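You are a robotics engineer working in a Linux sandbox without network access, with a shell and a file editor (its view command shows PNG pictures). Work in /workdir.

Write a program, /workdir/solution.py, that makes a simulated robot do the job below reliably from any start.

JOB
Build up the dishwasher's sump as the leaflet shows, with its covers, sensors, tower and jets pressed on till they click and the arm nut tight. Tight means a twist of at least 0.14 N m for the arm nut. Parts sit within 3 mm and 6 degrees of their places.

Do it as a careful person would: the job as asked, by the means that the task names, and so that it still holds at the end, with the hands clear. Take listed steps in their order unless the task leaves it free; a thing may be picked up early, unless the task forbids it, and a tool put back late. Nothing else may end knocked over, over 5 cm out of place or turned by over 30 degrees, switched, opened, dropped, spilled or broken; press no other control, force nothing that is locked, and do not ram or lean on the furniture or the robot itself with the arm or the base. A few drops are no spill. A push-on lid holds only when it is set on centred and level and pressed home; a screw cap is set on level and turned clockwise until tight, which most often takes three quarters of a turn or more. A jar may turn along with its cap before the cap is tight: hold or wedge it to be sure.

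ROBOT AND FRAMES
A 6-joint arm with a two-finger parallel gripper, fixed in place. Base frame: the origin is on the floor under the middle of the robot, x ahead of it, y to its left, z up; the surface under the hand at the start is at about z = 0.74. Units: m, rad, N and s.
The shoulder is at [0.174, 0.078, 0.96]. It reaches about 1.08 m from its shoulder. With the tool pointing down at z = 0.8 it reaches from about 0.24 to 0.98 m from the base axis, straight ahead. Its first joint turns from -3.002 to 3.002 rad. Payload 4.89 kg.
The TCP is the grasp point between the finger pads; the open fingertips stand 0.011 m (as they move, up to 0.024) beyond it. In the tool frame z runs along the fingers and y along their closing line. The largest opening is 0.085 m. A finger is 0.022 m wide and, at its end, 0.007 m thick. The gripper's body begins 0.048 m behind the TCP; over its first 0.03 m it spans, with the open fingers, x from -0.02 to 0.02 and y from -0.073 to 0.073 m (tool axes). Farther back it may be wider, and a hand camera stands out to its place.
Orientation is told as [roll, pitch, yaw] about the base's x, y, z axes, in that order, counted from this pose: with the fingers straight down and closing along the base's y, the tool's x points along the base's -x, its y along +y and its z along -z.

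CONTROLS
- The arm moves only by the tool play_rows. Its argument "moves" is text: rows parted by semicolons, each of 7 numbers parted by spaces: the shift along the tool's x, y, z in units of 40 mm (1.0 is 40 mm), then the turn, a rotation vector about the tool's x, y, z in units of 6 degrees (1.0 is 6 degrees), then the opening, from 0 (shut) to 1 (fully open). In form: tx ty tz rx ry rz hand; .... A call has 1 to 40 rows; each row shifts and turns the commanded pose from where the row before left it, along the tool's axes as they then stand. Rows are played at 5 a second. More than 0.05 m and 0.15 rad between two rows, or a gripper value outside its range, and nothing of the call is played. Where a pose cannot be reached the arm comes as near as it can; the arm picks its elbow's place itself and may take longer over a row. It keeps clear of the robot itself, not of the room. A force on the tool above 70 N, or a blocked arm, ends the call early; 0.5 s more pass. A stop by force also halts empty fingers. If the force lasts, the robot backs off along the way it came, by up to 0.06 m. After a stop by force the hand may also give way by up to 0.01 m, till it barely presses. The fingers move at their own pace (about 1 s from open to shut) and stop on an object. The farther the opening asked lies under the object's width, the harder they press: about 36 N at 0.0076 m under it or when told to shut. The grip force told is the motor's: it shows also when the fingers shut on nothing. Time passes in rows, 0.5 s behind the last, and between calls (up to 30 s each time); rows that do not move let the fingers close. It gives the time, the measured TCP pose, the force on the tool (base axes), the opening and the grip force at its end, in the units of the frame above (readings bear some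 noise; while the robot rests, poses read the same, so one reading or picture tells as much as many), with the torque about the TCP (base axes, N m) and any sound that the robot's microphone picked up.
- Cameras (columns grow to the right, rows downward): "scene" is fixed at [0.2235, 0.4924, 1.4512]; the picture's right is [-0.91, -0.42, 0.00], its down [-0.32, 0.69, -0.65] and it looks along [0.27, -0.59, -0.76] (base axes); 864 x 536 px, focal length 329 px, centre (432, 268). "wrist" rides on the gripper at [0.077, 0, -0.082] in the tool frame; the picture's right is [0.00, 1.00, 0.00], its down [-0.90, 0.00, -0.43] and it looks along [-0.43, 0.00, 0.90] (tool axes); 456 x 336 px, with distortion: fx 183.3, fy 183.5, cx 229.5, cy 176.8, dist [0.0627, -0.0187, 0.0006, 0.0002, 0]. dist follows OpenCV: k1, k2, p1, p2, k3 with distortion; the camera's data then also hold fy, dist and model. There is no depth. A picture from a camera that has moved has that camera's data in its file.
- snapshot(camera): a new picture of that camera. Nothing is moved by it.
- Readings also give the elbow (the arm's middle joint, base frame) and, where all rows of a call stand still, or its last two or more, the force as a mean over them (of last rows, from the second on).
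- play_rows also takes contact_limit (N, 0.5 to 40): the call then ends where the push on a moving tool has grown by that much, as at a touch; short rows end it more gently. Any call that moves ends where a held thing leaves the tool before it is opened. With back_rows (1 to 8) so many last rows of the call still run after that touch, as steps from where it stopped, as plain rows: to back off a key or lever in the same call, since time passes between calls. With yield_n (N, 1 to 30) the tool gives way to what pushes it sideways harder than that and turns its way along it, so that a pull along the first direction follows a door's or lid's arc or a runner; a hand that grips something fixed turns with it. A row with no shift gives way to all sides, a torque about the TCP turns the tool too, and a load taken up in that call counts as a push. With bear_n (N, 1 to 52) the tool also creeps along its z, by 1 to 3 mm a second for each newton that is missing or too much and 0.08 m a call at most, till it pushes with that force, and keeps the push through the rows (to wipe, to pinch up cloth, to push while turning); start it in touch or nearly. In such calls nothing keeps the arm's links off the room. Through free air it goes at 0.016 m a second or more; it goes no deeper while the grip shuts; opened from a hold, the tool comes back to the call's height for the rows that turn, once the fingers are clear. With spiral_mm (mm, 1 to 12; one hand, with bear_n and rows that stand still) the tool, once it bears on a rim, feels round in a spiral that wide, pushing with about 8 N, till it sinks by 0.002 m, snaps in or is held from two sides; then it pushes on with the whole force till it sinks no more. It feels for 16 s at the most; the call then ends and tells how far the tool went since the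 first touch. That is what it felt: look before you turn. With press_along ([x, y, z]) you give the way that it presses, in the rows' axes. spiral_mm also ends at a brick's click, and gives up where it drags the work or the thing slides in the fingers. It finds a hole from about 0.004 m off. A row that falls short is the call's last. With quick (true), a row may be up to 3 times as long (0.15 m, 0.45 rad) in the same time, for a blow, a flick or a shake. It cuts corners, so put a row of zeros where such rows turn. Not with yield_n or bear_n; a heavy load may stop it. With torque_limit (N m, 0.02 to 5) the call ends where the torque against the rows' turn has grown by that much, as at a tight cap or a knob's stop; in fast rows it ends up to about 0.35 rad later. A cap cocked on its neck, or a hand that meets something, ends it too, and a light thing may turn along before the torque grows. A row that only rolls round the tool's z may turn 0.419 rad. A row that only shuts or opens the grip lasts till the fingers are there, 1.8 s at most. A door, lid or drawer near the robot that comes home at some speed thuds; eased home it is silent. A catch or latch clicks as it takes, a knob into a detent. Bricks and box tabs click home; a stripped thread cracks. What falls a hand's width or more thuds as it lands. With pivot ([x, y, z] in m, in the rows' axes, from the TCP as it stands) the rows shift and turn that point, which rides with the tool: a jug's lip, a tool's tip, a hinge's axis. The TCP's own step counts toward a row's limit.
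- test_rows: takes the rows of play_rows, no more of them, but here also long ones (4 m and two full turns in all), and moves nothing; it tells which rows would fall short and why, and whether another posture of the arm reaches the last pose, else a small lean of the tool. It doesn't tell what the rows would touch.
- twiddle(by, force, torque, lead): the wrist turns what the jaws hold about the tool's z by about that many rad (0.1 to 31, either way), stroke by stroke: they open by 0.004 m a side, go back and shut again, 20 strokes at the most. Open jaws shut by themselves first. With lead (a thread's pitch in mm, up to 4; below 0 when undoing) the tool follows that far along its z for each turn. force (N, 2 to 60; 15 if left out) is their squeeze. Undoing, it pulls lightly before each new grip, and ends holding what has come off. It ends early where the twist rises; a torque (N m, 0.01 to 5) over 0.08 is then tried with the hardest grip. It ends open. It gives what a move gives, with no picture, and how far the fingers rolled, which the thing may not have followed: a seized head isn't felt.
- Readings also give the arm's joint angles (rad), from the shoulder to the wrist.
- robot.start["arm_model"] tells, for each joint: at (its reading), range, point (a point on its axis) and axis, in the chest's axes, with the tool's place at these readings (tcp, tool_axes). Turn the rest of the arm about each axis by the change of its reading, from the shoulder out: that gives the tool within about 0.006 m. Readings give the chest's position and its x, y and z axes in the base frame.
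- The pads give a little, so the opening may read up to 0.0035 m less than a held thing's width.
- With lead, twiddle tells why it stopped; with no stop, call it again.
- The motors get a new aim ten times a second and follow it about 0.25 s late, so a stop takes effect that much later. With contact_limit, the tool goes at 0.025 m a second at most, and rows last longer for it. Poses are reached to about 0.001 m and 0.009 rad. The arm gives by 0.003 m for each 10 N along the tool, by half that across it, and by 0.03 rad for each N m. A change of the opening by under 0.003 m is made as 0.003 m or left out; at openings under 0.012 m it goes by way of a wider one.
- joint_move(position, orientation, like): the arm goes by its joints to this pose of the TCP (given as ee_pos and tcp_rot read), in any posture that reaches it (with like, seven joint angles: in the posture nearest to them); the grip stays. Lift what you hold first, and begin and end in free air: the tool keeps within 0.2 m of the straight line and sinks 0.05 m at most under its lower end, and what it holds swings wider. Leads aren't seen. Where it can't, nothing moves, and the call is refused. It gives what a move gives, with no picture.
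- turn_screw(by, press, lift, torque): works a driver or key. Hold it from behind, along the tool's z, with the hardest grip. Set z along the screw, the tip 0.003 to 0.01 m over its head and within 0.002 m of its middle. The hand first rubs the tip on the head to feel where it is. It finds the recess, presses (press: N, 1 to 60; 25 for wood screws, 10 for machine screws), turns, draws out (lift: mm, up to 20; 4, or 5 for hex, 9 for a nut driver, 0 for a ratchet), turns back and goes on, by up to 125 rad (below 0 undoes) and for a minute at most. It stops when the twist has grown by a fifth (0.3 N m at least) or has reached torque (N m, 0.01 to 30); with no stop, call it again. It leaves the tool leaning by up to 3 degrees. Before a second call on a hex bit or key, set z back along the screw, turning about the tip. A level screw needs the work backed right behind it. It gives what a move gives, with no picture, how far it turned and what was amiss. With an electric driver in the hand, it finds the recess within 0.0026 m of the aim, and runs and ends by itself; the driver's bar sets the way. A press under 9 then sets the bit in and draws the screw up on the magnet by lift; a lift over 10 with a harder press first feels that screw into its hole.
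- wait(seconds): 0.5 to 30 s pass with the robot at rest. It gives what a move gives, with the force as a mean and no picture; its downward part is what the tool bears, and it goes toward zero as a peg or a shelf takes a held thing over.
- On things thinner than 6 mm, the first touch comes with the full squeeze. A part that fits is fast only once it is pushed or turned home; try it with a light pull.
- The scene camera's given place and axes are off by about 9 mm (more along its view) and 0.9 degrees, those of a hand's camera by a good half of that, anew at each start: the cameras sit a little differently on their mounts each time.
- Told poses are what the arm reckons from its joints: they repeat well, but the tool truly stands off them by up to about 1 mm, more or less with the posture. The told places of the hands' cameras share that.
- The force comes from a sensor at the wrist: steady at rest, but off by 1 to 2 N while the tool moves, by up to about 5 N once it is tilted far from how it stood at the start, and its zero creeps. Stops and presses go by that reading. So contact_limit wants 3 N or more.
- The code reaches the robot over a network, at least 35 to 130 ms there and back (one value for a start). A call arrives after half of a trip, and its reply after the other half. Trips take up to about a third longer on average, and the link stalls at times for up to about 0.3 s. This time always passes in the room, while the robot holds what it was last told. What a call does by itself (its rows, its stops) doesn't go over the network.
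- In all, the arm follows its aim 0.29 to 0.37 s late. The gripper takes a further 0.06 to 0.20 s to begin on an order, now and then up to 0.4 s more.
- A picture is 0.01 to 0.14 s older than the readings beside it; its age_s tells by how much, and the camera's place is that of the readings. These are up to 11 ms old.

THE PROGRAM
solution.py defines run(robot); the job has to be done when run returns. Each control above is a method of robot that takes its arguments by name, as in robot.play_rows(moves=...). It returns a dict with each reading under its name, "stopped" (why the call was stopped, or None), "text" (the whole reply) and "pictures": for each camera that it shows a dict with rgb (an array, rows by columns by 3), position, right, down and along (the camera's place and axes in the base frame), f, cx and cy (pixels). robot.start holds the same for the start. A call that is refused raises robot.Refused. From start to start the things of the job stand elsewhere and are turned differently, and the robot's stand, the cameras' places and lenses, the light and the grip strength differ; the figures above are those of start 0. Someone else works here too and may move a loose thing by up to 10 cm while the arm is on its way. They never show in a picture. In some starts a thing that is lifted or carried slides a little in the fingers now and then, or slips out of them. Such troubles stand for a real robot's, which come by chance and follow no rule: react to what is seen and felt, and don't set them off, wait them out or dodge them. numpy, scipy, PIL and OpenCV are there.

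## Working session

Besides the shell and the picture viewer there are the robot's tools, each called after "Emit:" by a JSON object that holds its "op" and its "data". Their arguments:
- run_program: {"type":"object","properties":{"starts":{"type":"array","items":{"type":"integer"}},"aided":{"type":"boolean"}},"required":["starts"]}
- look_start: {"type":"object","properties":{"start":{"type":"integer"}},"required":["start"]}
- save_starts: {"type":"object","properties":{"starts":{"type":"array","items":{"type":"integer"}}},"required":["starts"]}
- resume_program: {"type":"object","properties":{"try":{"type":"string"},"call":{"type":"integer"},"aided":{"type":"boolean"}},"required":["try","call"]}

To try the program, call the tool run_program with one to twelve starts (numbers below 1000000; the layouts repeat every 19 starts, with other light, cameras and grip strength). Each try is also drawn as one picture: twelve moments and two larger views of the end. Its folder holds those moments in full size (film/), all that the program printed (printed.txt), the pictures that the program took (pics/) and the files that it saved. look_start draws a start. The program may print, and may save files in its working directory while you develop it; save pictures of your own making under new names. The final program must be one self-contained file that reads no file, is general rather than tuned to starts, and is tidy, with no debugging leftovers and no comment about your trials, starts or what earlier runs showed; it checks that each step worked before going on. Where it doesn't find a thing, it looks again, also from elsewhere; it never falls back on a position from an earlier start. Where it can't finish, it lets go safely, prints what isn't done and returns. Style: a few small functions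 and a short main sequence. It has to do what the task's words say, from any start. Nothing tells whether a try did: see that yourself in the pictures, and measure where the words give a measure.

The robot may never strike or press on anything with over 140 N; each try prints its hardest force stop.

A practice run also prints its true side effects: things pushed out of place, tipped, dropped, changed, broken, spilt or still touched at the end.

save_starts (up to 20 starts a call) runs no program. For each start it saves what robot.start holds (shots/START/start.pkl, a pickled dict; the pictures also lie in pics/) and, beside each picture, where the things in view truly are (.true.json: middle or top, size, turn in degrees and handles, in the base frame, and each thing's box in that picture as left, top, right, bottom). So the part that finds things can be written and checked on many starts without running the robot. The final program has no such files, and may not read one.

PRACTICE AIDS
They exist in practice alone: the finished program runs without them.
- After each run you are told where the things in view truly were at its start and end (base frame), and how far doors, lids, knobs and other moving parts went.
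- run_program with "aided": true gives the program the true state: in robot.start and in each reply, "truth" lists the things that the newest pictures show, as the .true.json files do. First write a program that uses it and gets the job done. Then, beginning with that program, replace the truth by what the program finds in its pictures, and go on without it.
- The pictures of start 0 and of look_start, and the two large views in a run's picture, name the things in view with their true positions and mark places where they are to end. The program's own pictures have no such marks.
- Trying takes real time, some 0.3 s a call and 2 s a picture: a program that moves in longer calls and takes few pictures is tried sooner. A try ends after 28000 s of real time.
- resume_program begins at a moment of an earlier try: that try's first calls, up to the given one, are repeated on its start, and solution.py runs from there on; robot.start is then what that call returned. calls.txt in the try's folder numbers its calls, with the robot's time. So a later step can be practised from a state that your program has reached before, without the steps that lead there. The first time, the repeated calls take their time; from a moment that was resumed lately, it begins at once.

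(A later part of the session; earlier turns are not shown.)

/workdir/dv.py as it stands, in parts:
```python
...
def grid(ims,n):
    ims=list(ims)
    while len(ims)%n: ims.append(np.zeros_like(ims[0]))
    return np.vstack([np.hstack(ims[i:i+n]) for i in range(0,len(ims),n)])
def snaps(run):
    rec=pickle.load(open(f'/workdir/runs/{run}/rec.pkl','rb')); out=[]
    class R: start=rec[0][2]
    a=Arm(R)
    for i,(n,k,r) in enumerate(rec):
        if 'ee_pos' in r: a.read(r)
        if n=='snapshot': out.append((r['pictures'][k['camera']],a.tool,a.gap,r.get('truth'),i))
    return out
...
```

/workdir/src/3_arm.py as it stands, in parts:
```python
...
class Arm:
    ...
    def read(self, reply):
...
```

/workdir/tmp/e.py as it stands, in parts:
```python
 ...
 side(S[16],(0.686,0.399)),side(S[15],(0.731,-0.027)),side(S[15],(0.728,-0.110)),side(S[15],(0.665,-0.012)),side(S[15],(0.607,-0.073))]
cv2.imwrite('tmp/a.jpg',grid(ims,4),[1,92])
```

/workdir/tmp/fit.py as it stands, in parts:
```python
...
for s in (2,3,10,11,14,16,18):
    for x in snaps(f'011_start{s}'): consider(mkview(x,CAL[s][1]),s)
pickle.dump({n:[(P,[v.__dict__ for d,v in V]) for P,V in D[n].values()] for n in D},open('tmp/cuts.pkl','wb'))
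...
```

```bash
cd /workdir && cat src/2_vision.py src/3_arm.py src/dev.py
```

```text
# ---------------------------------------------------------------- pictures

def sample(image, pixels):
    flat = np.asarray(pixels, np.float32).reshape(-1, pixels.shape[-2], 2)
    values = cv2.remap(image, flat, None, cv2.INTER_LINEAR)
    return values.reshape(pixels.shape[:-1] + image.shape[2:])


class View:
    """A wrist picture, enlarged twice, with its edges and the place that it was taken from."""

    def __init__(self, picture, tool, gap, mount):
        self.lens = np.array([picture["f"], picture["fy"]]) * 2, np.array([picture["cx"], picture["cy"]]) * 2 + 0.5
        self.dist, self.tool = picture["dist"], tool
        self.axes = np.array([picture["right"], picture["down"], picture["along"]]).T
        self.mount(mount)
        self.rgb = cv2.GaussianBlur(cv2.resize(picture["rgb"].astype(np.float32), None, fx=2, fy=2,
                                               interpolation=cv2.INTER_CUBIC), (0, 0), 1.0)
        mixed = cv2.transform(self.rgb, np.array([[0.4, 0.4, 0.3], [0.8, -0.8, 0], [0.5, 0.5, -1.0]], np.float32))
        gx, gy = cv2.Sobel(mixed, -1, 1, 0, scale=0.25), cv2.Sobel(mixed, -1, 0, 1, scale=0.25)
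        total = np.ones((1, 3), np.float32)
        xx, xy, yy = (cv2.transform(product, total) for product in (gx * gx, gx * gy, gy * gy))
        self.slope = cv2.merge([xx, xy, yy])
        power = cv2.magnitude(xx - yy, 2 * xy) + 1e-3
        faint = (1.2 + 0.02 * cv2.blur(np.ascontiguousarray(mixed[..., 0]), (9, 9))) ** 2
        weight = power / ((power + faint) * cv2.dilate(power, np.ones((5, 5))))
        self.lines = cv2.merge([(xx - yy) * weight, 2 * xy * weight])
        self.soft_lines = cv2.GaussianBlur(self.lines, (0, 0), 1.5)
        self.free = np.zeros(self.rgb.shape[:2], np.uint8)
        self.free[5:-30, 5:-5] = 1
        for block in finger_blocks(gap):
            self.cover(carry(tool, block))

    def mount(self, error):
        """Corrects the camera's place on the hand by a shift and a turn in the tool's axes."""
        self.eye = carry(self.tool, error[:3] + (77, 0, -81.5))
        self.turn = Rotation.from_rotvec(self.tool[:3, :3] @ error[3:], degrees=True).as_matrix() @ self.axes

    def project(self, points):
        local = (points - self.eye) @ self.turn
        flat = local[..., :2] / np.maximum(local[..., 2:], 1)
        k1, k2, p1, p2, _ = self.dist
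        square = np.minimum((flat ** 2).sum(-1, keepdims=True), 3)
        bent = flat * (1 + (k1 + k2 * square) * square + 2 * (flat @ (p2, p1))[..., None]) + square * (p2, p1)
        return np.clip(bent * self.lens[0] + self.lens[1], -3e4, 3e4)

    def cover(self, points):
        hull = cv2.convexHull(self.project(points).astype(np.int32))
        cv2.fillConvexPoly(self.free, hull, 0)
        cv2.polylines(self.free, [hull], True, 0, 9)

    def shows(self, points):
        return sample(self.free, self.project(points)) > 0

    def edges(self, shape, place):
        """The shape's edge points in this picture, their pixels and the edges' normals there."""
        points, tangents = shape.edges(carry(np.linalg.inv(place), self.eye))
        points = carry(place, points)
        pixels = self.project(points)
        along = self.project(points + 0.5 * tangents @ place[:3, :3].T) - pixels
        normals = along[:, ::-1] * (-1, 1) / (np.hypot(*along.T)[:, None] + 1e-9)
        seen = sample(self.free, pixels) > 0
        return points[seen], pixels[seen], normals[seen], len(seen)


def doubled(normals):
    return np.c_[normals[:, 0] ** 2 - normals[:, 1] ** 2, 2 * normals[:, 0] * normals[:, 1]]


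def agreement(views, shape, place):
    """How well the shape's edges lie on those of the pictures (0 to 1), and the share of them in sight."""
    total, count, share = 0.0, 0, 0.0
    for view in views:
        points, pixels, normals, of = view.edges(shape, place)
        if len(points):
            total += (sample(view.lines, pixels) * doubled(normals)).sum()
            count, share = count + len(points), max(share, len(points) / of)
    return total / (count + 8), share


def scan(views, shape, place, span, step, axes=np.eye(3)[:2]):
    """The best shift of the shape along the axes, on a grid, and its score."""
    ticks = np.arange(-(span // step), span // step + 1) * step
    shifts = np.stack(np.meshgrid(*[ticks] * len(axes)), -1).reshape(-1, len(axes))
    total, count = np.zeros(len(shifts)), 0
    for view in views:
        points, pixels, normals, _ = view.edges(shape, place)
        if len(points):
            few = slice(None, None, 1 + len(points) // 200)
            rates = np.array([view.project(points[few] + axis) - pixels[few] for axis in axes])
            moved = pixels[few] + np.tensordot(shifts, rates, 1)
            total += sample(view.soft_lines, moved).reshape(len(shifts), -1) @ doubled(normals[few]).ravel()
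            count += len(points[few])
    best = place.copy()
    best[:3, 3] += shifts[total.argmax()] @ axes
    return total.max() / (count + 8), best


def edge_offsets(view, pixels, normals, span):
    """For each pixel, the way along its normal to the nearest clear edge, and how much that edge counts."""
    ticks = np.arange(-span - 0.5, span + 0.6, 0.5)
    across = np.c_[normals[:, 0] ** 2, 2 * normals[:, 0] * normals[:, 1], normals[:, 1] ** 2]
    slope = (sample(view.slope, pixels[:, None] + ticks[:, None] * normals[:, None]) * across[:, None]).sum(-1)
    slope = np.sqrt(np.maximum(slope, 0))
    slope = slope[:, :-2] + 2 * slope[:, 1:-1] + slope[:, 2:]
    before, here, after = slope[:, :-2], slope[:, 1:-1], slope[:, 2:]
    peaks = (here >= before) * (here > after) * np.sqrt(here) * np.exp(-0.5 * (ticks[2:-2] / span) ** 2)
    at = np.arange(len(pixels)), peaks.argmax(1)
    offsets = ticks[2:-2][at[1]] + 0.25 * (after[at] - before[at]) / np.maximum(2 * here[at] - before[at] - after[at], 1e-6)
    offsets = np.clip(offsets, -span, span)
    clear = (sample(view.lines, pixels + offsets[:, None] * normals) * doubled(normals)).sum(1)
    return offsets, np.maximum(clear, 0) ** 2 * (peaks[at] > 0)


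def nudged(place, change):
    """The place after a shift (mm) and a turn about its own origin (degrees), both in the table's axes."""
    moved = place.copy()
    moved[:3, :3] = Rotation.from_rotvec(change[3:], degrees=True).as_matrix() @ place[:3, :3]
    moved[:3, 3] += change[:3]
    return moved


SLIDE, SLIDE_AND_TURN, SLIDE_AND_SINK = np.eye(6)[[0, 1]], np.eye(6)[[0, 1, 5]], np.eye(6)[[0, 1, 2]]


def refine(views, shape, place, ways, mount=None):
    """Fits the shape's edges by moving it in the given ways; with a mount, that is fitted too, in place."""
    for span in (5, 4, 3, 3):
        rates, offsets, weights = [], [], []
        for view in views:
            points, pixels, normals, _ = view.edges(shape, place)
            if len(points) < 4:
                continue
            moved = [view.project(points + way[:3] + np.cross(np.radians(way[3:]), points - place[:3, 3])) for way in ways]
            if mount is not None:
                for way in np.eye(6):
                    view.mount(mount + way)
                    moved.append(view.project(points))
                view.mount(mount)
            rates.append(((np.array(moved) - pixels) * normals).sum(-1).T)
            offset, weight = edge_offsets(view, pixels, normals, span)
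            offsets.append(offset)
            weights.append(weight)
        if not rates:
            break
        rates, offsets, weights = np.vstack(rates), np.concatenate(offsets), np.concatenate(weights)
        change = np.zeros(rates.shape[1])
        for _ in range(4):
            weighted = rates.T * weights / (1 + ((offsets - rates @ change) / (0.3 * span)) ** 2)
            change = np.linalg.solve(weighted @ rates + 0.3 * np.eye(len(change)), weighted @ offsets)
        place = nudged(place, change[:len(ways)] @ ways)
        if mount is not None:
            mount += change[len(ways):]
            for view in views:
                view.mount(mount)
    return place


def turned(place, yaw):
    return nudged(place, np.array([0, 0, 0, 0, 0, yaw], float))


def calibrate(views, shape, guess):
    """The camera's error on its mount and the shape's place, from pictures taken with the hand turned apart."""
    points, targets = shape.corners[::10], []
    for view in views:
        tries = [scan([view], shape, nudged(guess, np.array([0, 0, z, 0, 0, yaw])), 27, 1.5)
                 for yaw in (-3, -1, 1, 3) for z in (-8, -4, 0, 4, 8)]
        seen = max(tries, key=lambda found: found[0])[1]
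        targets.append(view.project(carry(refine([view], shape, refine([view], shape, seen, np.eye(6)), np.eye(6)), points)))

    def misfit(unknown):
        for view in views:
            view.mount(unknown[3:])
        moved = carry(nudged(guess, unknown[:3] @ SLIDE_AND_TURN), points)
        return np.append([view.project(moved) - target for view, target in zip(views, targets)], unknown[6:] * 3)

    unknown = least_squares(misfit, np.zeros(9), loss="soft_l1").x
    misfit(unknown)
    mount = unknown[3:]
    return refine(views, shape, nudged(guess, unknown[:3] @ SLIDE_AND_TURN), SLIDE_AND_TURN, mount), mount


# ---------------------------------------------------------------- arm

def posture(pose):
    """How far the arm is stretched (1 is the most that is used), and its first and last joint."""
    tool = hand_frame(pose)
    along = tool[:3, 2]
    wrist = tool[:3, 3] - 242 * along - (60, 0, 220)
    first = np.arctan2(wrist[1], wrist[0]) - np.arcsin(134 / np.hypot(*wrist[:2]))
    side = np.array([-np.sin(first), np.cos(first), 0])
    out = np.array([-along[2] * side[1], along[2] * side[0], along[0] * side[1] - along[1] * side[0]])
    out /= np.linalg.norm(out)
    last = np.arctan2(out @ tool[:3, 1], -out @ tool[:3, 0])
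    return np.linalg.norm(wrist - 100 * out - 134 * side) / 803, np.degrees(first), np.degrees(last)


def reachable(pose):
    stretch, _, last = posture(pose)
    return stretch <= 1 and abs(last) <= 166


class Arm:
    def __init__(self, robot):
        self.robot = robot
        self.opening = FULL_GAP
        self.read(robot.start)

    def read(self, reply):
        self.tool = np.eye(4)
        self.tool[:3, :3] = Rotation.from_euler("xyz", reply["tcp_rot"]).as_matrix() * (-1, 1, -1)
        self.tool[:3, 3] = np.array(reply["ee_pos"]) * 1000 - TABLE
        self.pose = pose_of(self.tool)
        self.gap = reply["finger_gap"] * 1000
        self.push = reply["force"][2]
        self.twist = reply["wrist_torque"][2]
        self.joints = np.degrees(reply["joint angles"])
        self.stopped = reply["stopped"]
        self.clicked = any(word in reply["text"].partition("heard")[2] for word in ("snap", "click"))

    def play(self, rows, **options):
        """Plays rows of (shift in mm, turn in degrees, opening in mm); tells whether all were played."""
        rows = np.array(rows, float) / (40, 40, 40, 6, 6, 6, FULL_GAP)
        for first in range(0, len(rows), 40):
            moves = ";".join(" ".join(f"{value:.5f}" for value in row) for row in rows[first:first + 40])
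            self.read(self.robot.play_rows(moves=moves, **options))
            if self.stopped:
                return False
        return True

    def rows_through(self, poses, step):
        """Rows along straight lines through the poses, turning the way that the last joint allows."""
        rows, tool, start, roll = [], self.tool, self.pose, self.joints[0] - self.joints[-1]
        for pose in poses:
            _, first, last = posture(pose)
            way = pose - start
            way[3] = first - last - roll + wrap(way[3] - (first - last - roll))
            count = int(max(1, np.ceil(np.linalg.norm(way[:3]) / step), np.ceil(np.hypot(*way[3:]) / 8.2)))
            for i in range(1, count + 1):
                between = start + way * i / count
                while i < count and posture(between)[0] > 1.005:
                    between[:2] *= 0.997
                move, tool = np.linalg.inv(tool) @ hand_frame(between), hand_frame(between)
                rows.append([*move[:3, 3], *Rotation.from_matrix(move[:3, :3]).as_rotvec(degrees=True), self.opening])
            start, roll = pose, first - last
        return rows

    def move(self, *poses, step=42.0, **options):
        return self.play(self.rows_through([np.array(pose, float) for pose in poses], step), **options)

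    def grip(self, opening):
        self.opening = float(np.clip(opening, 0, FULL_GAP))
        self.play([[0, 0, 0, 0, 0, 0, self.opening]])



_run = run


class _Spy:
    def __init__(s, robot):
        import time
        s.robot, s.start, s.Refused, s.rec, s.t0, s.clock = robot, robot.start, robot.Refused, [('start', {}, robot.start)], time.time(), 0

    def __getattr__(s, name):
        def call(**kw):
            import time, pickle
            r = getattr(s.robot, name)(**kw)
            s.rec.append((name, kw, r))
            s.clock = r.get('clock', s.clock)
            skip = ('clock', 'ee_pos', 'tcp_rot', 'force:', 'wrist_torque', 'finger_gap', 'gripper_force', 'joint', 'elbow', 'chest', 'mean force')
            extra = ' | '.join(l[:110] for l in r['text'].split('\n') if not l.startswith(skip))
            opts = {k: v for k, v in kw.items() if k != 'moves'}
            if 'ee_pos' in r:
                print('   #%d t%.0f w%.0f %s n%d %s p(%.1f %.1f %.1f) y%.0f l%.0f F%s T%.3f g%.1f/%.0f %s' % (len(s.rec) - 1, s.clock, time.time() - s.t0, name[:4], kw.get('moves', '').count(';') + 1, opts or '',
                      r['ee_pos'][0] * 1e3, r['ee_pos'][1] * 1e3, r['ee_pos'][2] * 1e3 - 740, np.degrees(r['tcp_rot'][2]), np.degrees(r['tcp_rot'][1]), r['force'], r['wrist_torque'][2], r['finger_gap'] * 1e3, r['gripper_force'], extra))
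            else:
                print('   #%d %s' % (len(s.rec) - 1, name))
            return r
        return call


def run(robot):
    import sys, pickle, traceback, time
    out = sys.stdout
    sys.stdout = open('log.txt', 'w', buffering=1)
    spy = _Spy(robot)
    try:
        _run(spy)
    except Exception:
        traceback.print_exc(file=sys.stdout)
    finally:
        pickle.dump(spy.rec, open('rec.pkl', 'wb'))
        sys.stdout.close(); sys.stdout = out
        lines = [l for l in open('log.txt') if not l.startswith('  ')]
        print('sim %.0f wall %.0f' % (spy.clock, time.time() - spy.t0), ''.join(lines[-3:])[-400:])
```

```bash
cd /workdir && cat dv.py tmp/shapes0.py tmp/survey.py; cat solution.py | tail -80; ls runs tmp
```

```text
import pickle,glob,time,sys
for f in ('0_head','1_shapes','2_vision','3_arm'): exec(open(f'/workdir/src/{f}.py').read())
np.set_printoptions(suppress=True,precision=2,linewidth=170)
def grid(ims,n):
    ims=list(ims)
    while len(ims)%n: ims.append(np.zeros_like(ims[0]))
    return np.vstack([np.hstack(ims[i:i+n]) for i in range(0,len(ims),n)])
def snaps(run):
    rec=pickle.load(open(f'/workdir/runs/{run}/rec.pkl','rb')); out=[]
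    class R: start=rec[0][2]
    a=Arm(R)
    for i,(n,k,r) in enumerate(rec):
        if 'ee_pos' in r: a.read(r)
        if n=='snapshot': out.append((r['pictures'][k['camera']],a.tool,a.gap,r.get('truth'),i))
    return out
def mkview(s,mount=np.zeros(6)):
    v=View(s[0],s[1],s[2],mount); v.truth=s[3]; v.call=s[4]; return v
def tplace(t):
    c=np.array(t['centre'])*1000-TABLE
    return frame(c[0],c[1],t['foot_top_z'][0]*1000-740,t['yaw'])
def crop(v,shape,place,size=400,label='',dots=True,pad=1.25,gain=1.15):
    c=v.project(carry(place,shape.corners)); m=(c.max(0)+c.min(0))/2; h=(c.max(0)-c.min(0)).max()/2*pad+6; k=size/2/h
    A=np.array([[k,0,size/2-k*m[0]],[0,k,size/2-k*m[1]]])
    im=cv2.warpAffine(v.rgb[:,:,::-1].copy(),A,(size,size),flags=cv2.INTER_CUBIC); im=(np.clip(im/255*gain,0,1)**0.75*255).astype(np.uint8)
    if dots:
        for p in v.edges(shape,place)[1]: cv2.circle(im,tuple(np.round(A@[*p,1]).astype(int)),1,(0,255,0) ,-1)
    cv2.putText(im,label,(3,14),0,0.5,(0,255,255)); return im
CAL=pickle.load(open('/workdir/tmp/cal.pkl','rb'))
def old_views(run,names=None):
    c=np.load('/workdir/tmp/c0.npy'); m=np.r_[c[:3]*1000+(0,0,0.2),np.degrees(c[3:6])]; out=[]
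    for i,p in enumerate(pickle.load(open(f'/workdir/runs/{run}/shots.pkl','rb'))):
        if p['cam']!='wrist' or (names and not names(i,p['name'])): continue
        T=np.eye(4); T[:3,:3]=p['R']; T[:3,3]=p['p']*1000-TABLE
        v=View(p,T,85,m); v.truth=p['truth']; v.name=p['name']; out.append(v)
    return out
def tr(v,n): return [t for t in v.truth if t['name']==n]
import copy
def cut(v,shape,place,pad=30):
    c=v.project(carry(place,shape.corners)); a=np.maximum(c.min(0)-pad,0).astype(int); b=np.minimum(c.max(0)+pad,(912,672)).astype(int); w=copy.copy(v)
    for k in ('rgb','slope','lines','soft_lines','free'): setattr(w,k,getattr(v,k)[a[1]:b[1],a[0]:b[0]].copy())
    w.lens=v.lens[0],v.lens[1]-a; return w
SH = {
 'dishwasher sump': Shape([(0,7.5,0,0,0,135,102.5),(7.5,20,30,2.3,1.8,92,63.5),(20,55,33.9,-76),(20,39,32.5),(20,32,35.7),(20,40,18.7,88,-48),(20,32,22.5,88,-48),(20,40,12,100,30),(20,32,16.3,100,30),(20,32,11.8,5,-72),(20,32,7.8,-60,-72),(20,55,3.5,36,70)],
    [(55,29.9,-76),(39,29.1),(40,16,88,-48),(40,9.5,100,30),(32,8.6,5,-72),(32,4.7,-60,-72)]),
 'flood float': Shape([(0,19.3,20)],[(19.3,4.5),(0,4.5)]),
 'drain rotor': Shape([(0,17,8),(17,19,13.5),(19,27.5,4),(19,27.5,0,0,0,13,1.2),(19,27.5,0,0,0,1.2,13)]),
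 'check valve': Shape([(0,26,8.7)]),
 'float stop': Shape([(0,14,8.3)]),
 'drain cover': Shape([(0,21,22.5)]),
 'valve cap': Shape([(0,19.7,16)]),
 'heat probe': Shape([(0,10,4.3),(10,28,7)]),
 'soil sensor': Shape([(0,11,8),(11,27.3,11.3)],[(27.3,7)]),
 'diverter gear': Shape([(0,9,9.6)],[(9,4),(0,4)]),
 'diverter disc': Shape([(0,4,27.5),(4,14,7.8)],[(4,5.8,18,0),(4,5.8,-11.6,13.8),(14,3.3)]),
 'spray tower': Shape([(0,17.5,36.5),(17.5,22,17.2),(22,56,12.75),(56,88,5.75)]),
 'fine filter': Shape([(0,49,29)],[(49,25.8)]),
 'flat screen': Shape([(0,2,0,0,0,75,43),(2,13,33.5,-34),(2,13,17.2,42)],[(13,30,-34),(13,13.3,42)]),
 'coarse filter': Shape([(0,26,24),(26,29,29),(29,43.5,0,0,0,23,3)],[(29,22.5)]),
 'arm bearing': Shape([(0,6,12.8)],[(6,6.3),(0,6.3)]),
 'short spray arm': Shape([(0,16.3,21.7),(0,14,10,0,0,130,8,0.05),(14,22,4,122),(14,22,4,-122)],[(16.3,6.5)]),
 'arm nut': Shape([(0,15.3,14.8)]),
 'end jet': Shape([(0,13,7.5)],[(13,2.1)]),
}

def view_pose(x, y, yaw, back):
    for lean in range(0, -45, -5):
        pose = np.array([*carry(frame(x, y, 0, yaw, lean), np.array([0, 0, back])), yaw, lean])
        if reachable(pose):
            return pose

def run(robot):
    arm = Arm(robot); T = {}
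    def snap():
        r = robot.snapshot(camera='wrist')
        for t in r['truth']: T[t['name']] = np.array(t['centre']) * 1000 - TABLE
    arm.move((600, 220, 360, 0, -12)); snap()
    o = (T['diverter disc'] - (818, -145, 0))[:2]; s = T['dishwasher sump'][:2]
    for p, yaw in (((720, 520), 35), ((760, 450), 15)):
        arm.move(view_pose(*(o + p), yaw, 175)); snap()
    for d, yaw in (((0, 20), 80), ((20, 0), 0), ((0, -20), -80)):
        arm.move((*(s + d), 135, yaw, 0)); snap()
    for p, yaw in (((730, -250), -25), ((740, -100), 0)):
        arm.move(view_pose(*(o + p), yaw, 170)); snap()
    print('posture', posture(arm.pose), arm.joints)
    for n in ('float stop', 'valve cap', 'diverter gear', 'end jet', 'diverter disc', 'heat probe', 'drain rotor', 'soil sensor', 'spray tower', 'coarse filter', 'arm bearing', 'fine filter', 'short spray arm', 'flat screen'):
        if n not in T: continue
        for yaw, lean in ((0, 0), (170, 10), (170, 20), (170, 30), (170, 40)):
            pose = np.array([*T[n][:2], T[n][2] * 2 + 40, yaw, lean])
            if reachable(raised(pose, 135)): break
        else: continue
        arm.opening = 85 if n in ('fine filter', 'flat screen') else 45
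        arm.move(raised(arm.pose, max(135, arm.pose[2])), raised(pose, max(135, pose[2])), pose); snap(); print(n, pose, posture(arm.pose), arm.joints)
    arm.move(raised(arm.pose, 135))
                between = start + way * i / count
                while i < count and posture(between)[0] > 1.005:
                    between[:2] *= 0.997
                move, tool = np.linalg.inv(tool) @ hand_frame(between), hand_frame(between)
                rows.append([*move[:3, 3], *Rotation.from_matrix(move[:3, :3]).as_rotvec(degrees=True), self.opening])
            start, roll = pose, first - last
        return rows

    def move(self, *poses, step=42.0, **options):
        return self.play(self.rows_through([np.array(pose, float) for pose in poses], step), **options)

    def grip(self, opening):
        self.opening = float(np.clip(opening, 0, FULL_GAP))
        self.play([[0, 0, 0, 0, 0, 0, self.opening]])


def run(robot):
    arm = Arm(robot); arm.opening = h = 18
    def T():
        r = robot.snapshot(camera='wrist'); print([(t['name'], t['foot_top_z'], t['yaw']) for t in r['truth'] if t['name'] in ('arm nut', 'short spray arm', 'dishwasher sump')])
    print(arm.joints)
    arm.play([[0, 0, 0, 0, 0, 23, h]] * int((160 - arm.joints[-1]) // 23), bear_n=4, torque_limit=0.15)
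    total = 0
    for k in range(7):
        n = int((arm.joints[-1] + 165) // 23)
        arm.play([[0, 0, 0, 0, 0, 0, 40]] + [[0, 0, 0, 0, 0, -23, 40]] * n + [[0, 0, 0, 0, 0, 0, 40], [0, 0, 0, 0, 0, 0, h]])
        if k < 5:
            arm.play([[0, 0, 23 / 180, 0, 0, 23, h]] * 13, torque_limit=0.15); print('stroke', k, arm.joints[-1], arm.pose[2], arm.stopped)
            if k >= 3: T()
            continue
        for i in range(40):
            arm.play([[0, 0, 4 / 180, 0, 0, 4, h]] * 2); print('step', arm.joints[-1], arm.twist)
            if abs(arm.twist) > 0.3 or arm.joints[-1] > 155: break
        T()
        if abs(arm.twist) > 0.3: break
    for i in range(6):
        arm.play([[0, 0, 0, 0, 0, 3, h]]); print('over', arm.joints[-1], arm.twist)
    T()


_run = run


class _Spy:
    def __init__(s, robot):
        import time
        s.robot, s.start, s.Refused, s.rec, s.t0, s.clock = robot, robot.start, robot.Refused, [('start', {}, robot.start)], time.time(), 0

    def __getattr__(s, name):
        def call(**kw):
            import time, pickle
            r = getattr(s.robot, name)(**kw)
            s.rec.append((name, kw, r))
            s.clock = r.get('clock', s.clock)
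            skip = ('clock', 'ee_pos', 'tcp_rot', 'force:', 'wrist_torque', 'finger_gap', 'gripper_force', 'joint', 'elbow', 'chest', 'mean force')
            extra = ' | '.join(l[:110] for l in r['text'].split('\n') if not l.startswith(skip))
            opts = {k: v for k, v in kw.items() if k != 'moves'}
            if 'ee_pos' in r:
                print('   #%d t%.0f w%.0f %s n%d %s p(%.1f %.1f %.1f) y%.0f l%.0f F%s T%.3f g%.1f/%.0f %s' % (len(s.rec) - 1, s.clock, time.time() - s.t0, name[:4], kw.get('moves', '').count(';') + 1, opts or '',
                      r['ee_pos'][0] * 1e3, r['ee_pos'][1] * 1e3, r['ee_pos'][2] * 1e3 - 740, np.degrees(r['tcp_rot'][2]), np.degrees(r['tcp_rot'][1]), r['force'], r['wrist_torque'][2], r['finger_gap'] * 1e3, r['gripper_force'], extra))
            else:
                print('   #%d %s' % (len(s.rec) - 1, name))
            return r
        return call


def run(robot):
    import sys, pickle, traceback, time
    out = sys.stdout
    sys.stdout = open('log.txt', 'w', buffering=1)
    spy = _Spy(robot)
    try:
        _run(spy)
    except Exception:
        traceback.print_exc(file=sys.stdout)
    finally:
        pickle.dump(spy.rec, open('rec.pkl', 'wb'))
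        sys.stdout.close(); sys.stdout = out
        lines = [l for l in open('log.txt') if not l.startswith('  ')]
        print('sim %.0f wall %.0f' % (spy.clock, time.time() - spy.t0), ''.join(lines[-3:])[-400:])
runs:
002_start1
003_start0
004_start0
005_start0
006_start0
007_start0
008_start1
008_start6
008_start7
008_start9
009_start0
010_start0
011_start10
011_start11
011_start12
011_start13
011_start14
011_start16
011_start18
011_start2
011_start3
011_start4
011_start5
011_start8
012_start0

tmp:
a.jpg
a.py
all.jpg
b.jpg
b.py
c.py
c0.npy
cal.pkl
cuts.pkl
d.py
e.py
exp.py
fit.py
l.png
leaf.jpg
mask.npy
s1.jpg
s6.jpg
s7.jpg
s9.jpg
shapes0.py
sumpfit.py
survey.py
top.jpg
```

View /workdir/start0/pics/000_scene.png

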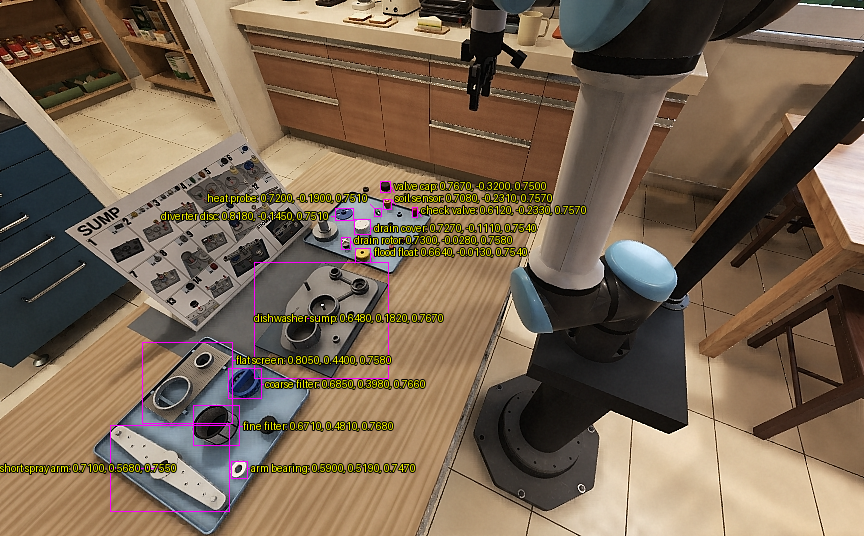

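```bash
cd /workdir && cat > tmp/a.py <<'E'
exec(open('/workdir/dv.py').read())
ims=[]
for s in (2,3,4,5,8,10,11,12,13,14,16,18):
    S=snaps(f'011_start{s}')
    im=S[0][0]['rgb'][:,:,::-1].copy(); cv2.putText(im,str(s),(3,14),0,0.5,(0,255,255)); ims.append(im)
cv2.imwrite('tmp/a.jpg',grid(ims,4),[1,92])
S=snaps('011_start2')
for t in S[0][3]: print(t)
E
python tmp/a.py; ls shots; cat tmp/leaf.txt 2>/dev/null
```

```text
{'name': 'dishwasher sump', 'centre': [0.656, 0.188, 0.767], 'size': [0.27, 0.205, 0.055], 'yaw': -95.0, 'tilt': 0, 'foot_top_z': [0.74, 0.795]}
{'name': 'check valve', 'centre': [0.613, -0.173, 0.757], 'size': [0.018, 0.018, 0.027], 'yaw': -75.0, 'tilt': 0, 'foot_top_z': [0.744, 0.771]}
{'name': 'drain rotor', 'centre': [0.73, -0.028, 0.758], 'size': [0.027, 0.027, 0.028], 'yaw': -90.0, 'tilt': 0, 'foot_top_z': [0.744, 0.771]}
{'name': 'flood float', 'centre': [0.655, -0.035, 0.754], 'size': [0.04, 0.04, 0.02], 'yaw': -90.0, 'tilt': 0, 'foot_top_z': [0.744, 0.764]}
{'name': 'diverter gear', 'centre': [0.818, -0.217, 0.748], 'size': [0.019, 0.019, 0.009], 'yaw': -90.0, 'tilt': 0, 'foot_top_z': [0.744, 0.753]}
{'name': 'diverter disc', 'centre': [0.818, -0.145, 0.751], 'size': [0.055, 0.055, 0.014], 'yaw': -90.0, 'tilt': 0, 'foot_top_z': [0.744, 0.758]}
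{'name': 'fine filter', 'centre': [0.681, 0.488, 0.768], 'size': [0.058, 0.058, 0.049], 'yaw': -89.0, 'tilt': 0, 'foot_top_z': [0.744, 0.793]}
{'name': 'flat screen', 'centre': [0.802, 0.445, 0.758], 'size': [0.15, 0.086, 0.013], 'yaw': -89.0, 'tilt': 0, 'foot_top_z': [0.752, 0.765]}
{'name': 'coarse filter', 'centre': [0.708, 0.391, 0.766], 'size': [0.058, 0.058, 0.044], 'yaw': -112.0, 'tilt': 0, 'foot_top_z': [0.744, 0.788]}
{'name': 'arm bearing', 'centre': [0.604, 0.368, 0.747], 'size': [0.026, 0.026, 0.006], 'yaw': -105.0, 'tilt': 0, 'foot_top_z': [0.744, 0.75]}
{'name': 'short spray arm', 'centre': [0.705, 0.572, 0.755], 'size': [0.28, 0.044, 0.022], 'yaw': 1.0, 'tilt': 0, 'foot_top_z': [0.744, 0.766]}
{'name': 'valve cap', 'centre': [0.683, -0.204, 0.754], 'size': [0.032, 0.032, 0.02], 'yaw': -106.0, 'tilt': 0, 'foot_top_z': [0.744, 0.764]}
{'name': 'drain cover', 'centre': [0.73, -0.095, 0.754], 'size': [0.045, 0.045, 0.021], 'yaw': -90.0, 'tilt': 0, 'foot_top_z': [0.744, 0.765]}
{'name': 'float stop', 'centre': [0.732, -0.312, 0.747], 'size': [0.017, 0.017, 0.014], 'yaw': 168.0, 'tilt': 0, 'foot_top_z': [0.74, 0.754]}
{'name': 'soil sensor', 'centre': [0.722, -0.146, 0.757], 'size': [0.023, 0.023, 0.027], 'yaw': 89.0, 'tilt': 0, 'foot_top_z': [0.744, 0.771]}
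{'name': 'heat probe', 'centre': [0.618, -0.296, 0.747], 'size': [0.014, 0.014, 0.028], 'yaw': -110.0, 'tilt': 90, 'foot_top_z': [0.74, 0.754]}
0
1
10
11
12
13
14
15
16
17
18
2
3
4
5
6
7
8
9
```

View /workdir/tmp/a.jpg

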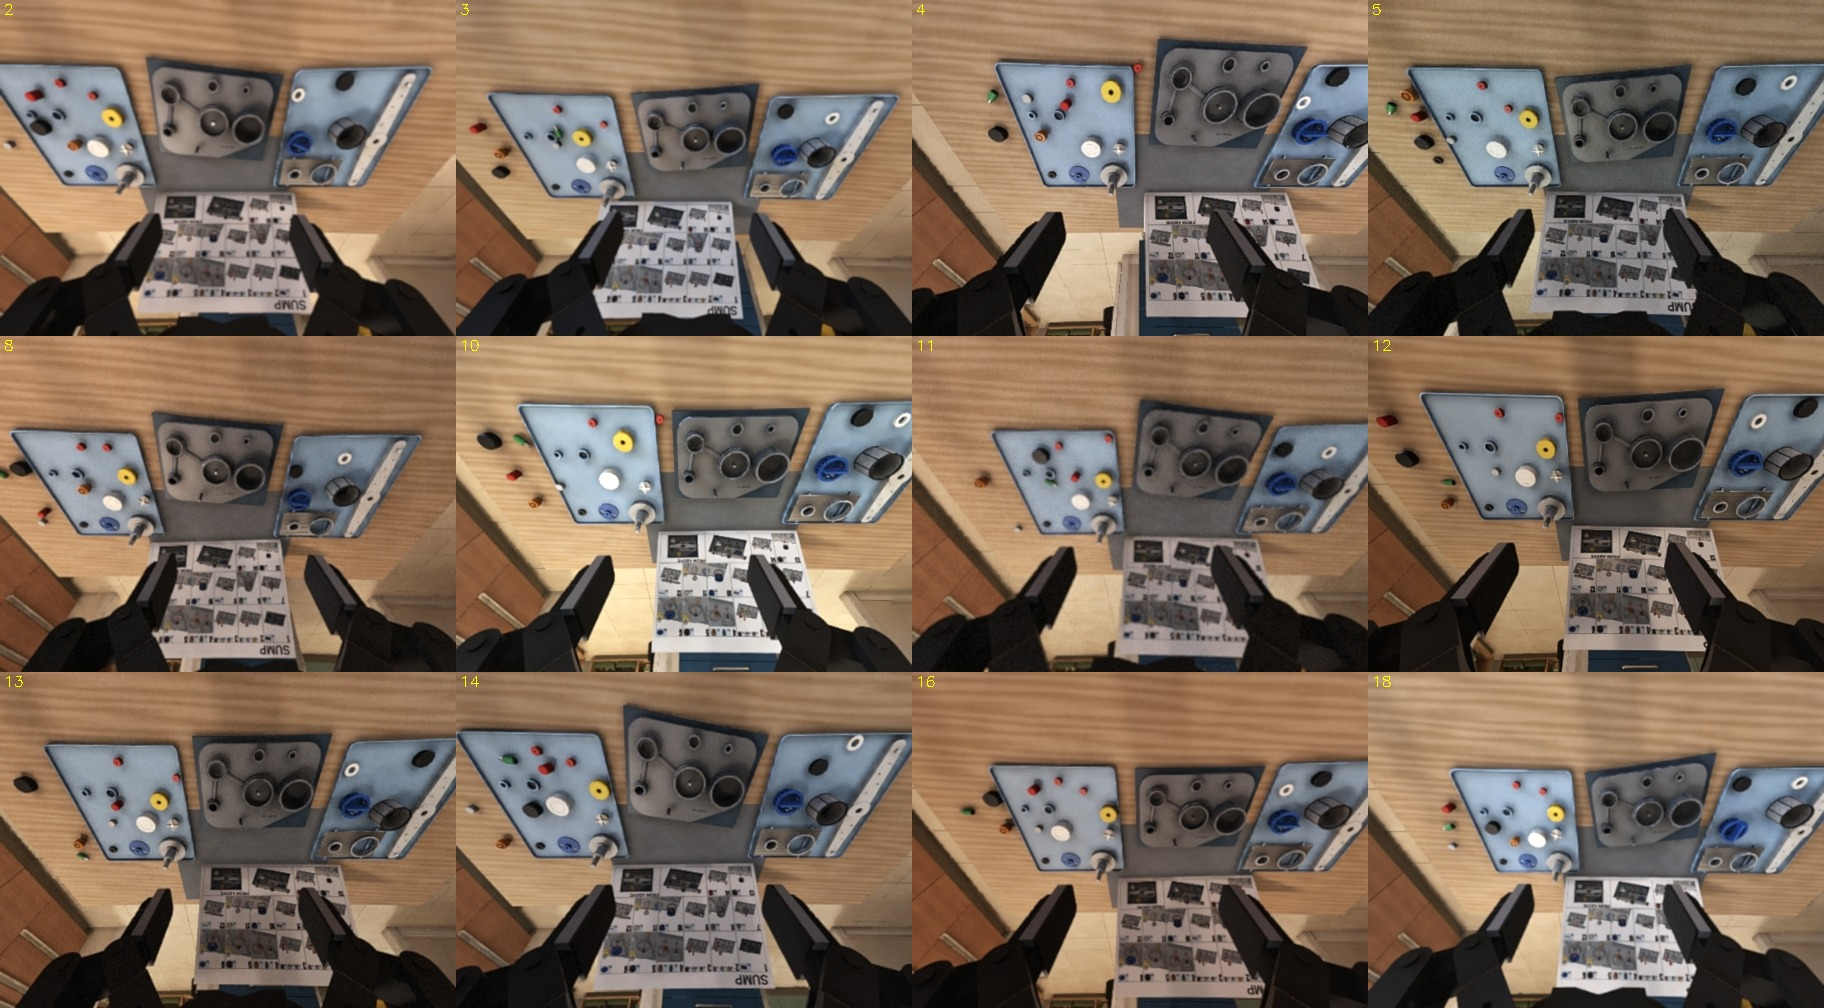

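```bash
cd /workdir && cat base.py | cut -c1-220; ls runs/006_start0 | head; sed -n 1,60p runs/006_start0/printed.txt | cut -c1-200
```

```text
import numpy as np, cv2, pickle, time
from scipy.spatial.transform import Rotation as Rot
DOWN = np.diag([-1.0, 1.0, -1.0])
def rot(rpy): return Rot.from_euler('xyz', rpy).as_matrix() @ DOWN
class Arm:
    def __init__(s, robot):
        s.robot = robot; s.take(robot.start); s.hand = 1.0; s.shots=[]
    def take(s, r):
        s.r = r
        if 'ee_pos' in r:
            s.p = np.array(r['ee_pos']); s.R = rot(r['tcp_rot'])
        return r
    def rows(s, way, step=0.045, turn=0.14):
        p, R, out = s.p, s.R, []
        for q, Q, h in way:
            w = Rot.from_matrix(R.T @ Q).as_rotvec()
            n = int(max(1, np.ceil(np.linalg.norm(q - p) / step), np.ceil(np.linalg.norm(w) / turn)))
            d = (np.array(q) - p) / n
            for i in range(n):
                out.append(list(R.T @ d / 0.04) + list(np.degrees(w / n) / 6) + [h])
                R = R @ Rot.from_rotvec(w / n).as_matrix()
            p = np.array(q)
        return out
    def play(s, rows, **kw):
        for i in range(0, len(rows), 40):
            r = s.take(s.robot.play_rows(moves=';'.join(' '.join('%.5f' % v for v in row) for row in rows[i:i + 40]), **kw))
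        return r
    def go(s, p, R=None, hand=None, step=0.045, **kw):
        if hand is not None: s.hand = hand
        return s.play(s.rows([(np.array(p,float), s.R if R is None else R, s.hand)], step), **kw)
    def snap(s, name='', cam='wrist'):
        r = s.robot.snapshot(camera=cam)
        pic = dict(r['pictures'][cam]); pic['name']=name; pic['p']=s.p; pic['R']=s.R; pic['truth']=r.get('truth'); pic['cam']=cam
        s.shots.append(pic); return pic
    def save(s): pickle.dump(s.shots, open('shots.pkl','wb'))
CAM = np.array([0.077, 0, -0.082])
import os
def show(tag,r):
    extra=[l for l in r['text'].split('\n') if not l.startswith(('clock','ee_pos','tcp_rot','force:','wrist_torque','finger_gap','gripper_force','joint','elbow','chest'))]
    print(tag,'t%.1f'%r['clock'],r['ee_pos'],'F',r['force'],'gap',r['finger_gap'],r['gripper_force'],*extra)
def tip(w): return np.interp(w,[0,0.02,0.04,0.06,0.085],[0.024,0.0241,0.0224,0.0187,0.011])
SO=np.array([0.6474,0.1824,0.74]); SA=np.radians(-87.15)
def SP(x,y,z): return SO+Rot.from_euler('z',SA).apply(np.array([x,y,z])/1000)
def truth(pic,name): return [(t['centre'],t['tilt'],t['yaw'],t['foot_top_z']) for t in pic['truth'] if t['name']==name]
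def yawR(d): return rot([0,0,np.radians(d)])
def grab(a,name,xy,foot,w,tipz,yaw=0,hard=False,high=0.86,extra=0.016):
    R=yawR(yaw); op=min(1,(w+extra)/0.085); z=foot+tipz+tip(w)
    a.play(a.rows([(np.r_[a.p[:2],high],a.R,a.hand),(np.r_[xy,high],R,op),(np.r_[xy,min(high,z+0.035)],R,op)])); a.hand=op; a.snap(name+' pre')
    a.go(np.r_[xy,z],R,step=0.02)
    show(name+' grip',a.go(np.r_[xy,z],R,hand=max(0,(w-(0.012 if hard else 0.006))/0.085)))
    return a.p[2]-foot
def put(a,name,off,seat,entry,yaw,w,press=0,high=0.86,depth=0.045):
    R=yawR(yaw); p=SP(*seat,entry)+[0,0,off+0.003]; high=max(high,p[2]+0.003)
    a.play(a.rows([(np.r_[a.p[:2],high],a.R,a.hand),(np.r_[p[:2],high],R,a.hand),(p,R,a.hand)])); show('over',a.go(p,R)); a.snap(name+' over')
    show('down',a.go(p-[0,0,depth],R,step=0.004,contact_limit=5)); print('foot at',round((a.p[2]-off-0.74)*1000,1))
    if press:
        for k in range(press):
            r=a.play([[0,0,0.1,0,0,0,a.hand]]); show('press',r); print('foot at',round((a.p[2]-off-0.74)*1000,1))
            if 'heard' in r['text']: break
        a.play([[0,0,-0.1*(k+0.5),0,0,0,a.hand]])
        return 'heard' in r['text']
    return True
def leave(a,name,w,up=0.04):
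    h=min(1,(w+0.008)/0.085); a.play(a.rows([(a.p,a.R,h),(a.p+[0,0,up],a.R,h)])); a.hand=h; print(name,truth(a.snap(name+' done'),name))
def push(a,name,xy,topz):
    p=np.r_[xy,topz+0.024+0.003]; a.go(p+[0,0,0.01],hand=0); a.go(p)
    show('touch',a.go(p-[0,0,0.015],step=0.003,contact_limit=5))
    for k in range(4):
        r=a.play([[0,0,0.1,0,0,0,0]]); show('push',r)
        if 'heard' in r['text']: break
    a.go(a.p+[0,0,0.05]); print(name,truth(a.snap(name+' pushed'),name))
calls.txt
film
film.png
pics
printed.txt
shots.pkl
solution.py
soil sensor grip t7.1 [0.7076, -0.2312, 0.7826] F [-0.9, -0.5, 0.9] gap 0.0227 35.8
over t11.8 [0.576, 0.1739, 0.8142] F [0.6, -0.4, 0.1] gap 0.0227 35.6
down t13.6 [0.5765, 0.1742, 0.8007] F [-0.4, -0.3, 1.2] gap 0.0227 35.8 stopped in row 6: the force on the tool changed by as much as was asked; the commanded pose now lies on the row's line, as far a
foot at 22.1
press t14.4 [0.5766, 0.1741, 0.8005] F [-3.0, -0.6, 11.1] gap 0.0227 35.5
foot at 21.9
press t15.3 [0.577, 0.174, 0.8003] F [-2.2, 0.0, 19.2] gap 0.0227 35.5
foot at 21.7
press t16.2 [0.5768, 0.1741, 0.7992] F [-5.5, 0.7, 27.7] gap 0.0227 35.2 heard: snap
foot at 20.6
soil sensor [([0.576, 0.174, 0.775], 0, 87.0, [0.761, 0.788])]
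diverter gear grip t24.8 [0.8243, -0.283, 0.7668] F [-0.7, -0.6, 0.2] gap 0.0185 20.9
over t29.8 [0.6479, 0.1816, 0.8109] F [-0.6, -0.1, 0.5] gap 0.0185 20.8
down t32.1 [0.6477, 0.1821, 0.7862] F [-0.7, 0.2, 0.2] gap 0.0175 18.5 stopped in row 9: the force on the tool changed by as much as was asked; the commanded pose now lies on the row's line, as far al
foot at 19.4
diverter gear [([0.647, 0.182, 0.764], 0, 23.0, [0.76, 0.769])]
diverter disc grip t39.4 [0.8185, -0.1445, 0.7741] F [-0.4, -0.6, 0.2] gap 0.0161 22.4
over t43.5 [0.6475, 0.1822, 0.8139] F [-0.4, -0.6, -0.2] gap 0.0157 22.1
down t45.4 [0.648, 0.1824, 0.7988] F [0.0, -0.3, 0.9] gap 0.0157 22.2 stopped in row 6: the force on the tool changed by as much as was asked; the commanded pose now lies on the row's line, as far alo
foot at 28.7
diverter disc [([0.648, 0.182, 0.776], 0, -78.0, [0.769, 0.783])]
spray tower grip t52.2 [0.8153, -0.0477, 0.8041] F [-0.1, 0.4, 2.1] gap 0.0255 35.8
over t55.9 [0.6467, 0.1823, 0.8495] F [-0.4, -0.1, 0.2] gap 0.0255 35.8
down t57.9 [0.6478, 0.1823, 0.8331] F [-1.1, 0.4, 0.4] gap 0.0255 35.7 stopped in row 7: the force on the tool changed by as much as was asked; the commanded pose now lies on the row's line, as far al
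foot at 33.0
press t58.8 [0.6479, 0.1823, 0.8329] F [-2.7, 0.2, 9.0] gap 0.0255 35.1
foot at 32.8
press t59.6 [0.6476, 0.1828, 0.832] F [-5.5, 0.8, 15.8] gap 0.0255 35.8 heard: snap
foot at 31.9
spray tower [([0.648, 0.182, 0.816], 0, -87.0, [0.772, 0.861])]
fine filter grip t68.7 [0.6711, 0.4802, 0.8007] F [-0.8, -1.1, 0.4] gap 0.0581 20.9
over t72.0 [0.6441, 0.2585, 0.8547] F [-0.6, -1.0, 0.5] gap 0.0581 21.1
down t75.4 [0.6443, 0.2587, 0.8165] F [-0.7, -0.5, 1.0] gap 0.0581 20.5 stopped in row 12: the force on the tool changed by as much as was asked; the commanded pose now lies on the row's line, as far 
foot at 19.8
fine filter [([0.644, 0.259, 0.785], 0, -106.0, [0.76, 0.809])]
flat screen grip t81.6 [0.8042, 0.4742, 0.7739] F [-0.2, -1.4, 2.0] gap 0.0668 35.9
over t85.2 [0.6446, 0.2587, 0.8857] F [-0.5, -0.6, -0.6] gap 0.0668 35.5
down t89.0 [0.6427, 0.2583, 0.8325] F [-0.8, -0.7, -0.2] gap 0.0668 35.5 stopped in row 16: the force on the tool changed by as much as was asked; the commanded pose now lies on the row's line, as far
foot at 70.6
flat screen [([0.645, 0.226, 0.802], 0, -86.0, [0.795, 0.808])]
coarse filter grip t95.2 [0.6854, 0.3986, 0.7995] F [-0.6, -0.6, 0.6] gap 0.0059 34.2
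over t100.0 [0.644, 0.2586, 0.8809] F [-0.4, -0.8, 0.2] gap 0.0059 34.5
down t103.4 [0.6441, 0.2587, 0.8385] F [-0.5, -0.4, 0.9] gap 0.0059 35.0 stopped in row 12: the force on the tool changed by as much as was asked; the commanded pose now lies on the row's line, as far
foot at 43.0
coarse filter [([0.644, 0.258, 0.805], 0, -87.0, [0.783, 0.827])]
arm bearing grip t110.0 [0.5901, 0.5187, 0.7694] F [-0.8, -0.7, 3.0] gap 0.0255 21.6
over t114.7 [0.6463, 0.1824, 0.8888] F [-0.8, -0.1, 0.2] gap 0.0255 20.9
down t117.8 [0.6477, 0.1825, 0.8533] F [-0.5, -0.4, 0.7] gap 0.0255 21.1 stopped in row 12: the force on the tool changed by as much as was asked; the commanded pose now lies on the row's line, as far
foot at 87.9
arm bearing [([0.647, 0.182, 0.831], 0, -177.0, [0.828, 0.834])]
short spray arm grip t125.2 [0.7088, 0.5683, 0.7681] F [-0.8, -0.8, -0.1] gap 0.0441 35.8
over t129.7 [0.6475, 0.1831, 0.8882] F [-0.9, -1.0, -0.7] gap 0.0441 35.5
down t132.4 [0.6478, 0.1823, 0.8582] F [-0.3, -0.5, 0.6] gap 0.0441 36.1 stopped in row 10: the force on the tool changed by as much as was asked; the commanded pose now lies on the row's line, as far
foot at 94.1
short spray arm [([0.648, 0.181, 0.845], 0, -87.0, [0.834, 0.856])]
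arm nut grip t140.0 [0.5922, 0.4395, 0.7708] F [0.0, -0.1, 1.1] gap 0.0301 35.7
over t145.5 [0.646, 0.1826, 0.8908] F [-0.6, -0.9, 0.4] gap 0.0297 36.0
down t146.8 [0.6461, 0.1823, 0.8873] F [0.1, -0.4, 1.0] gap 0.0297 36.4 stopped in row 3: the force on the tool changed by as much as was asked; the commanded pose now lies on the row's line, as far a
foot at 120.5
wall 494.24780678749084
```

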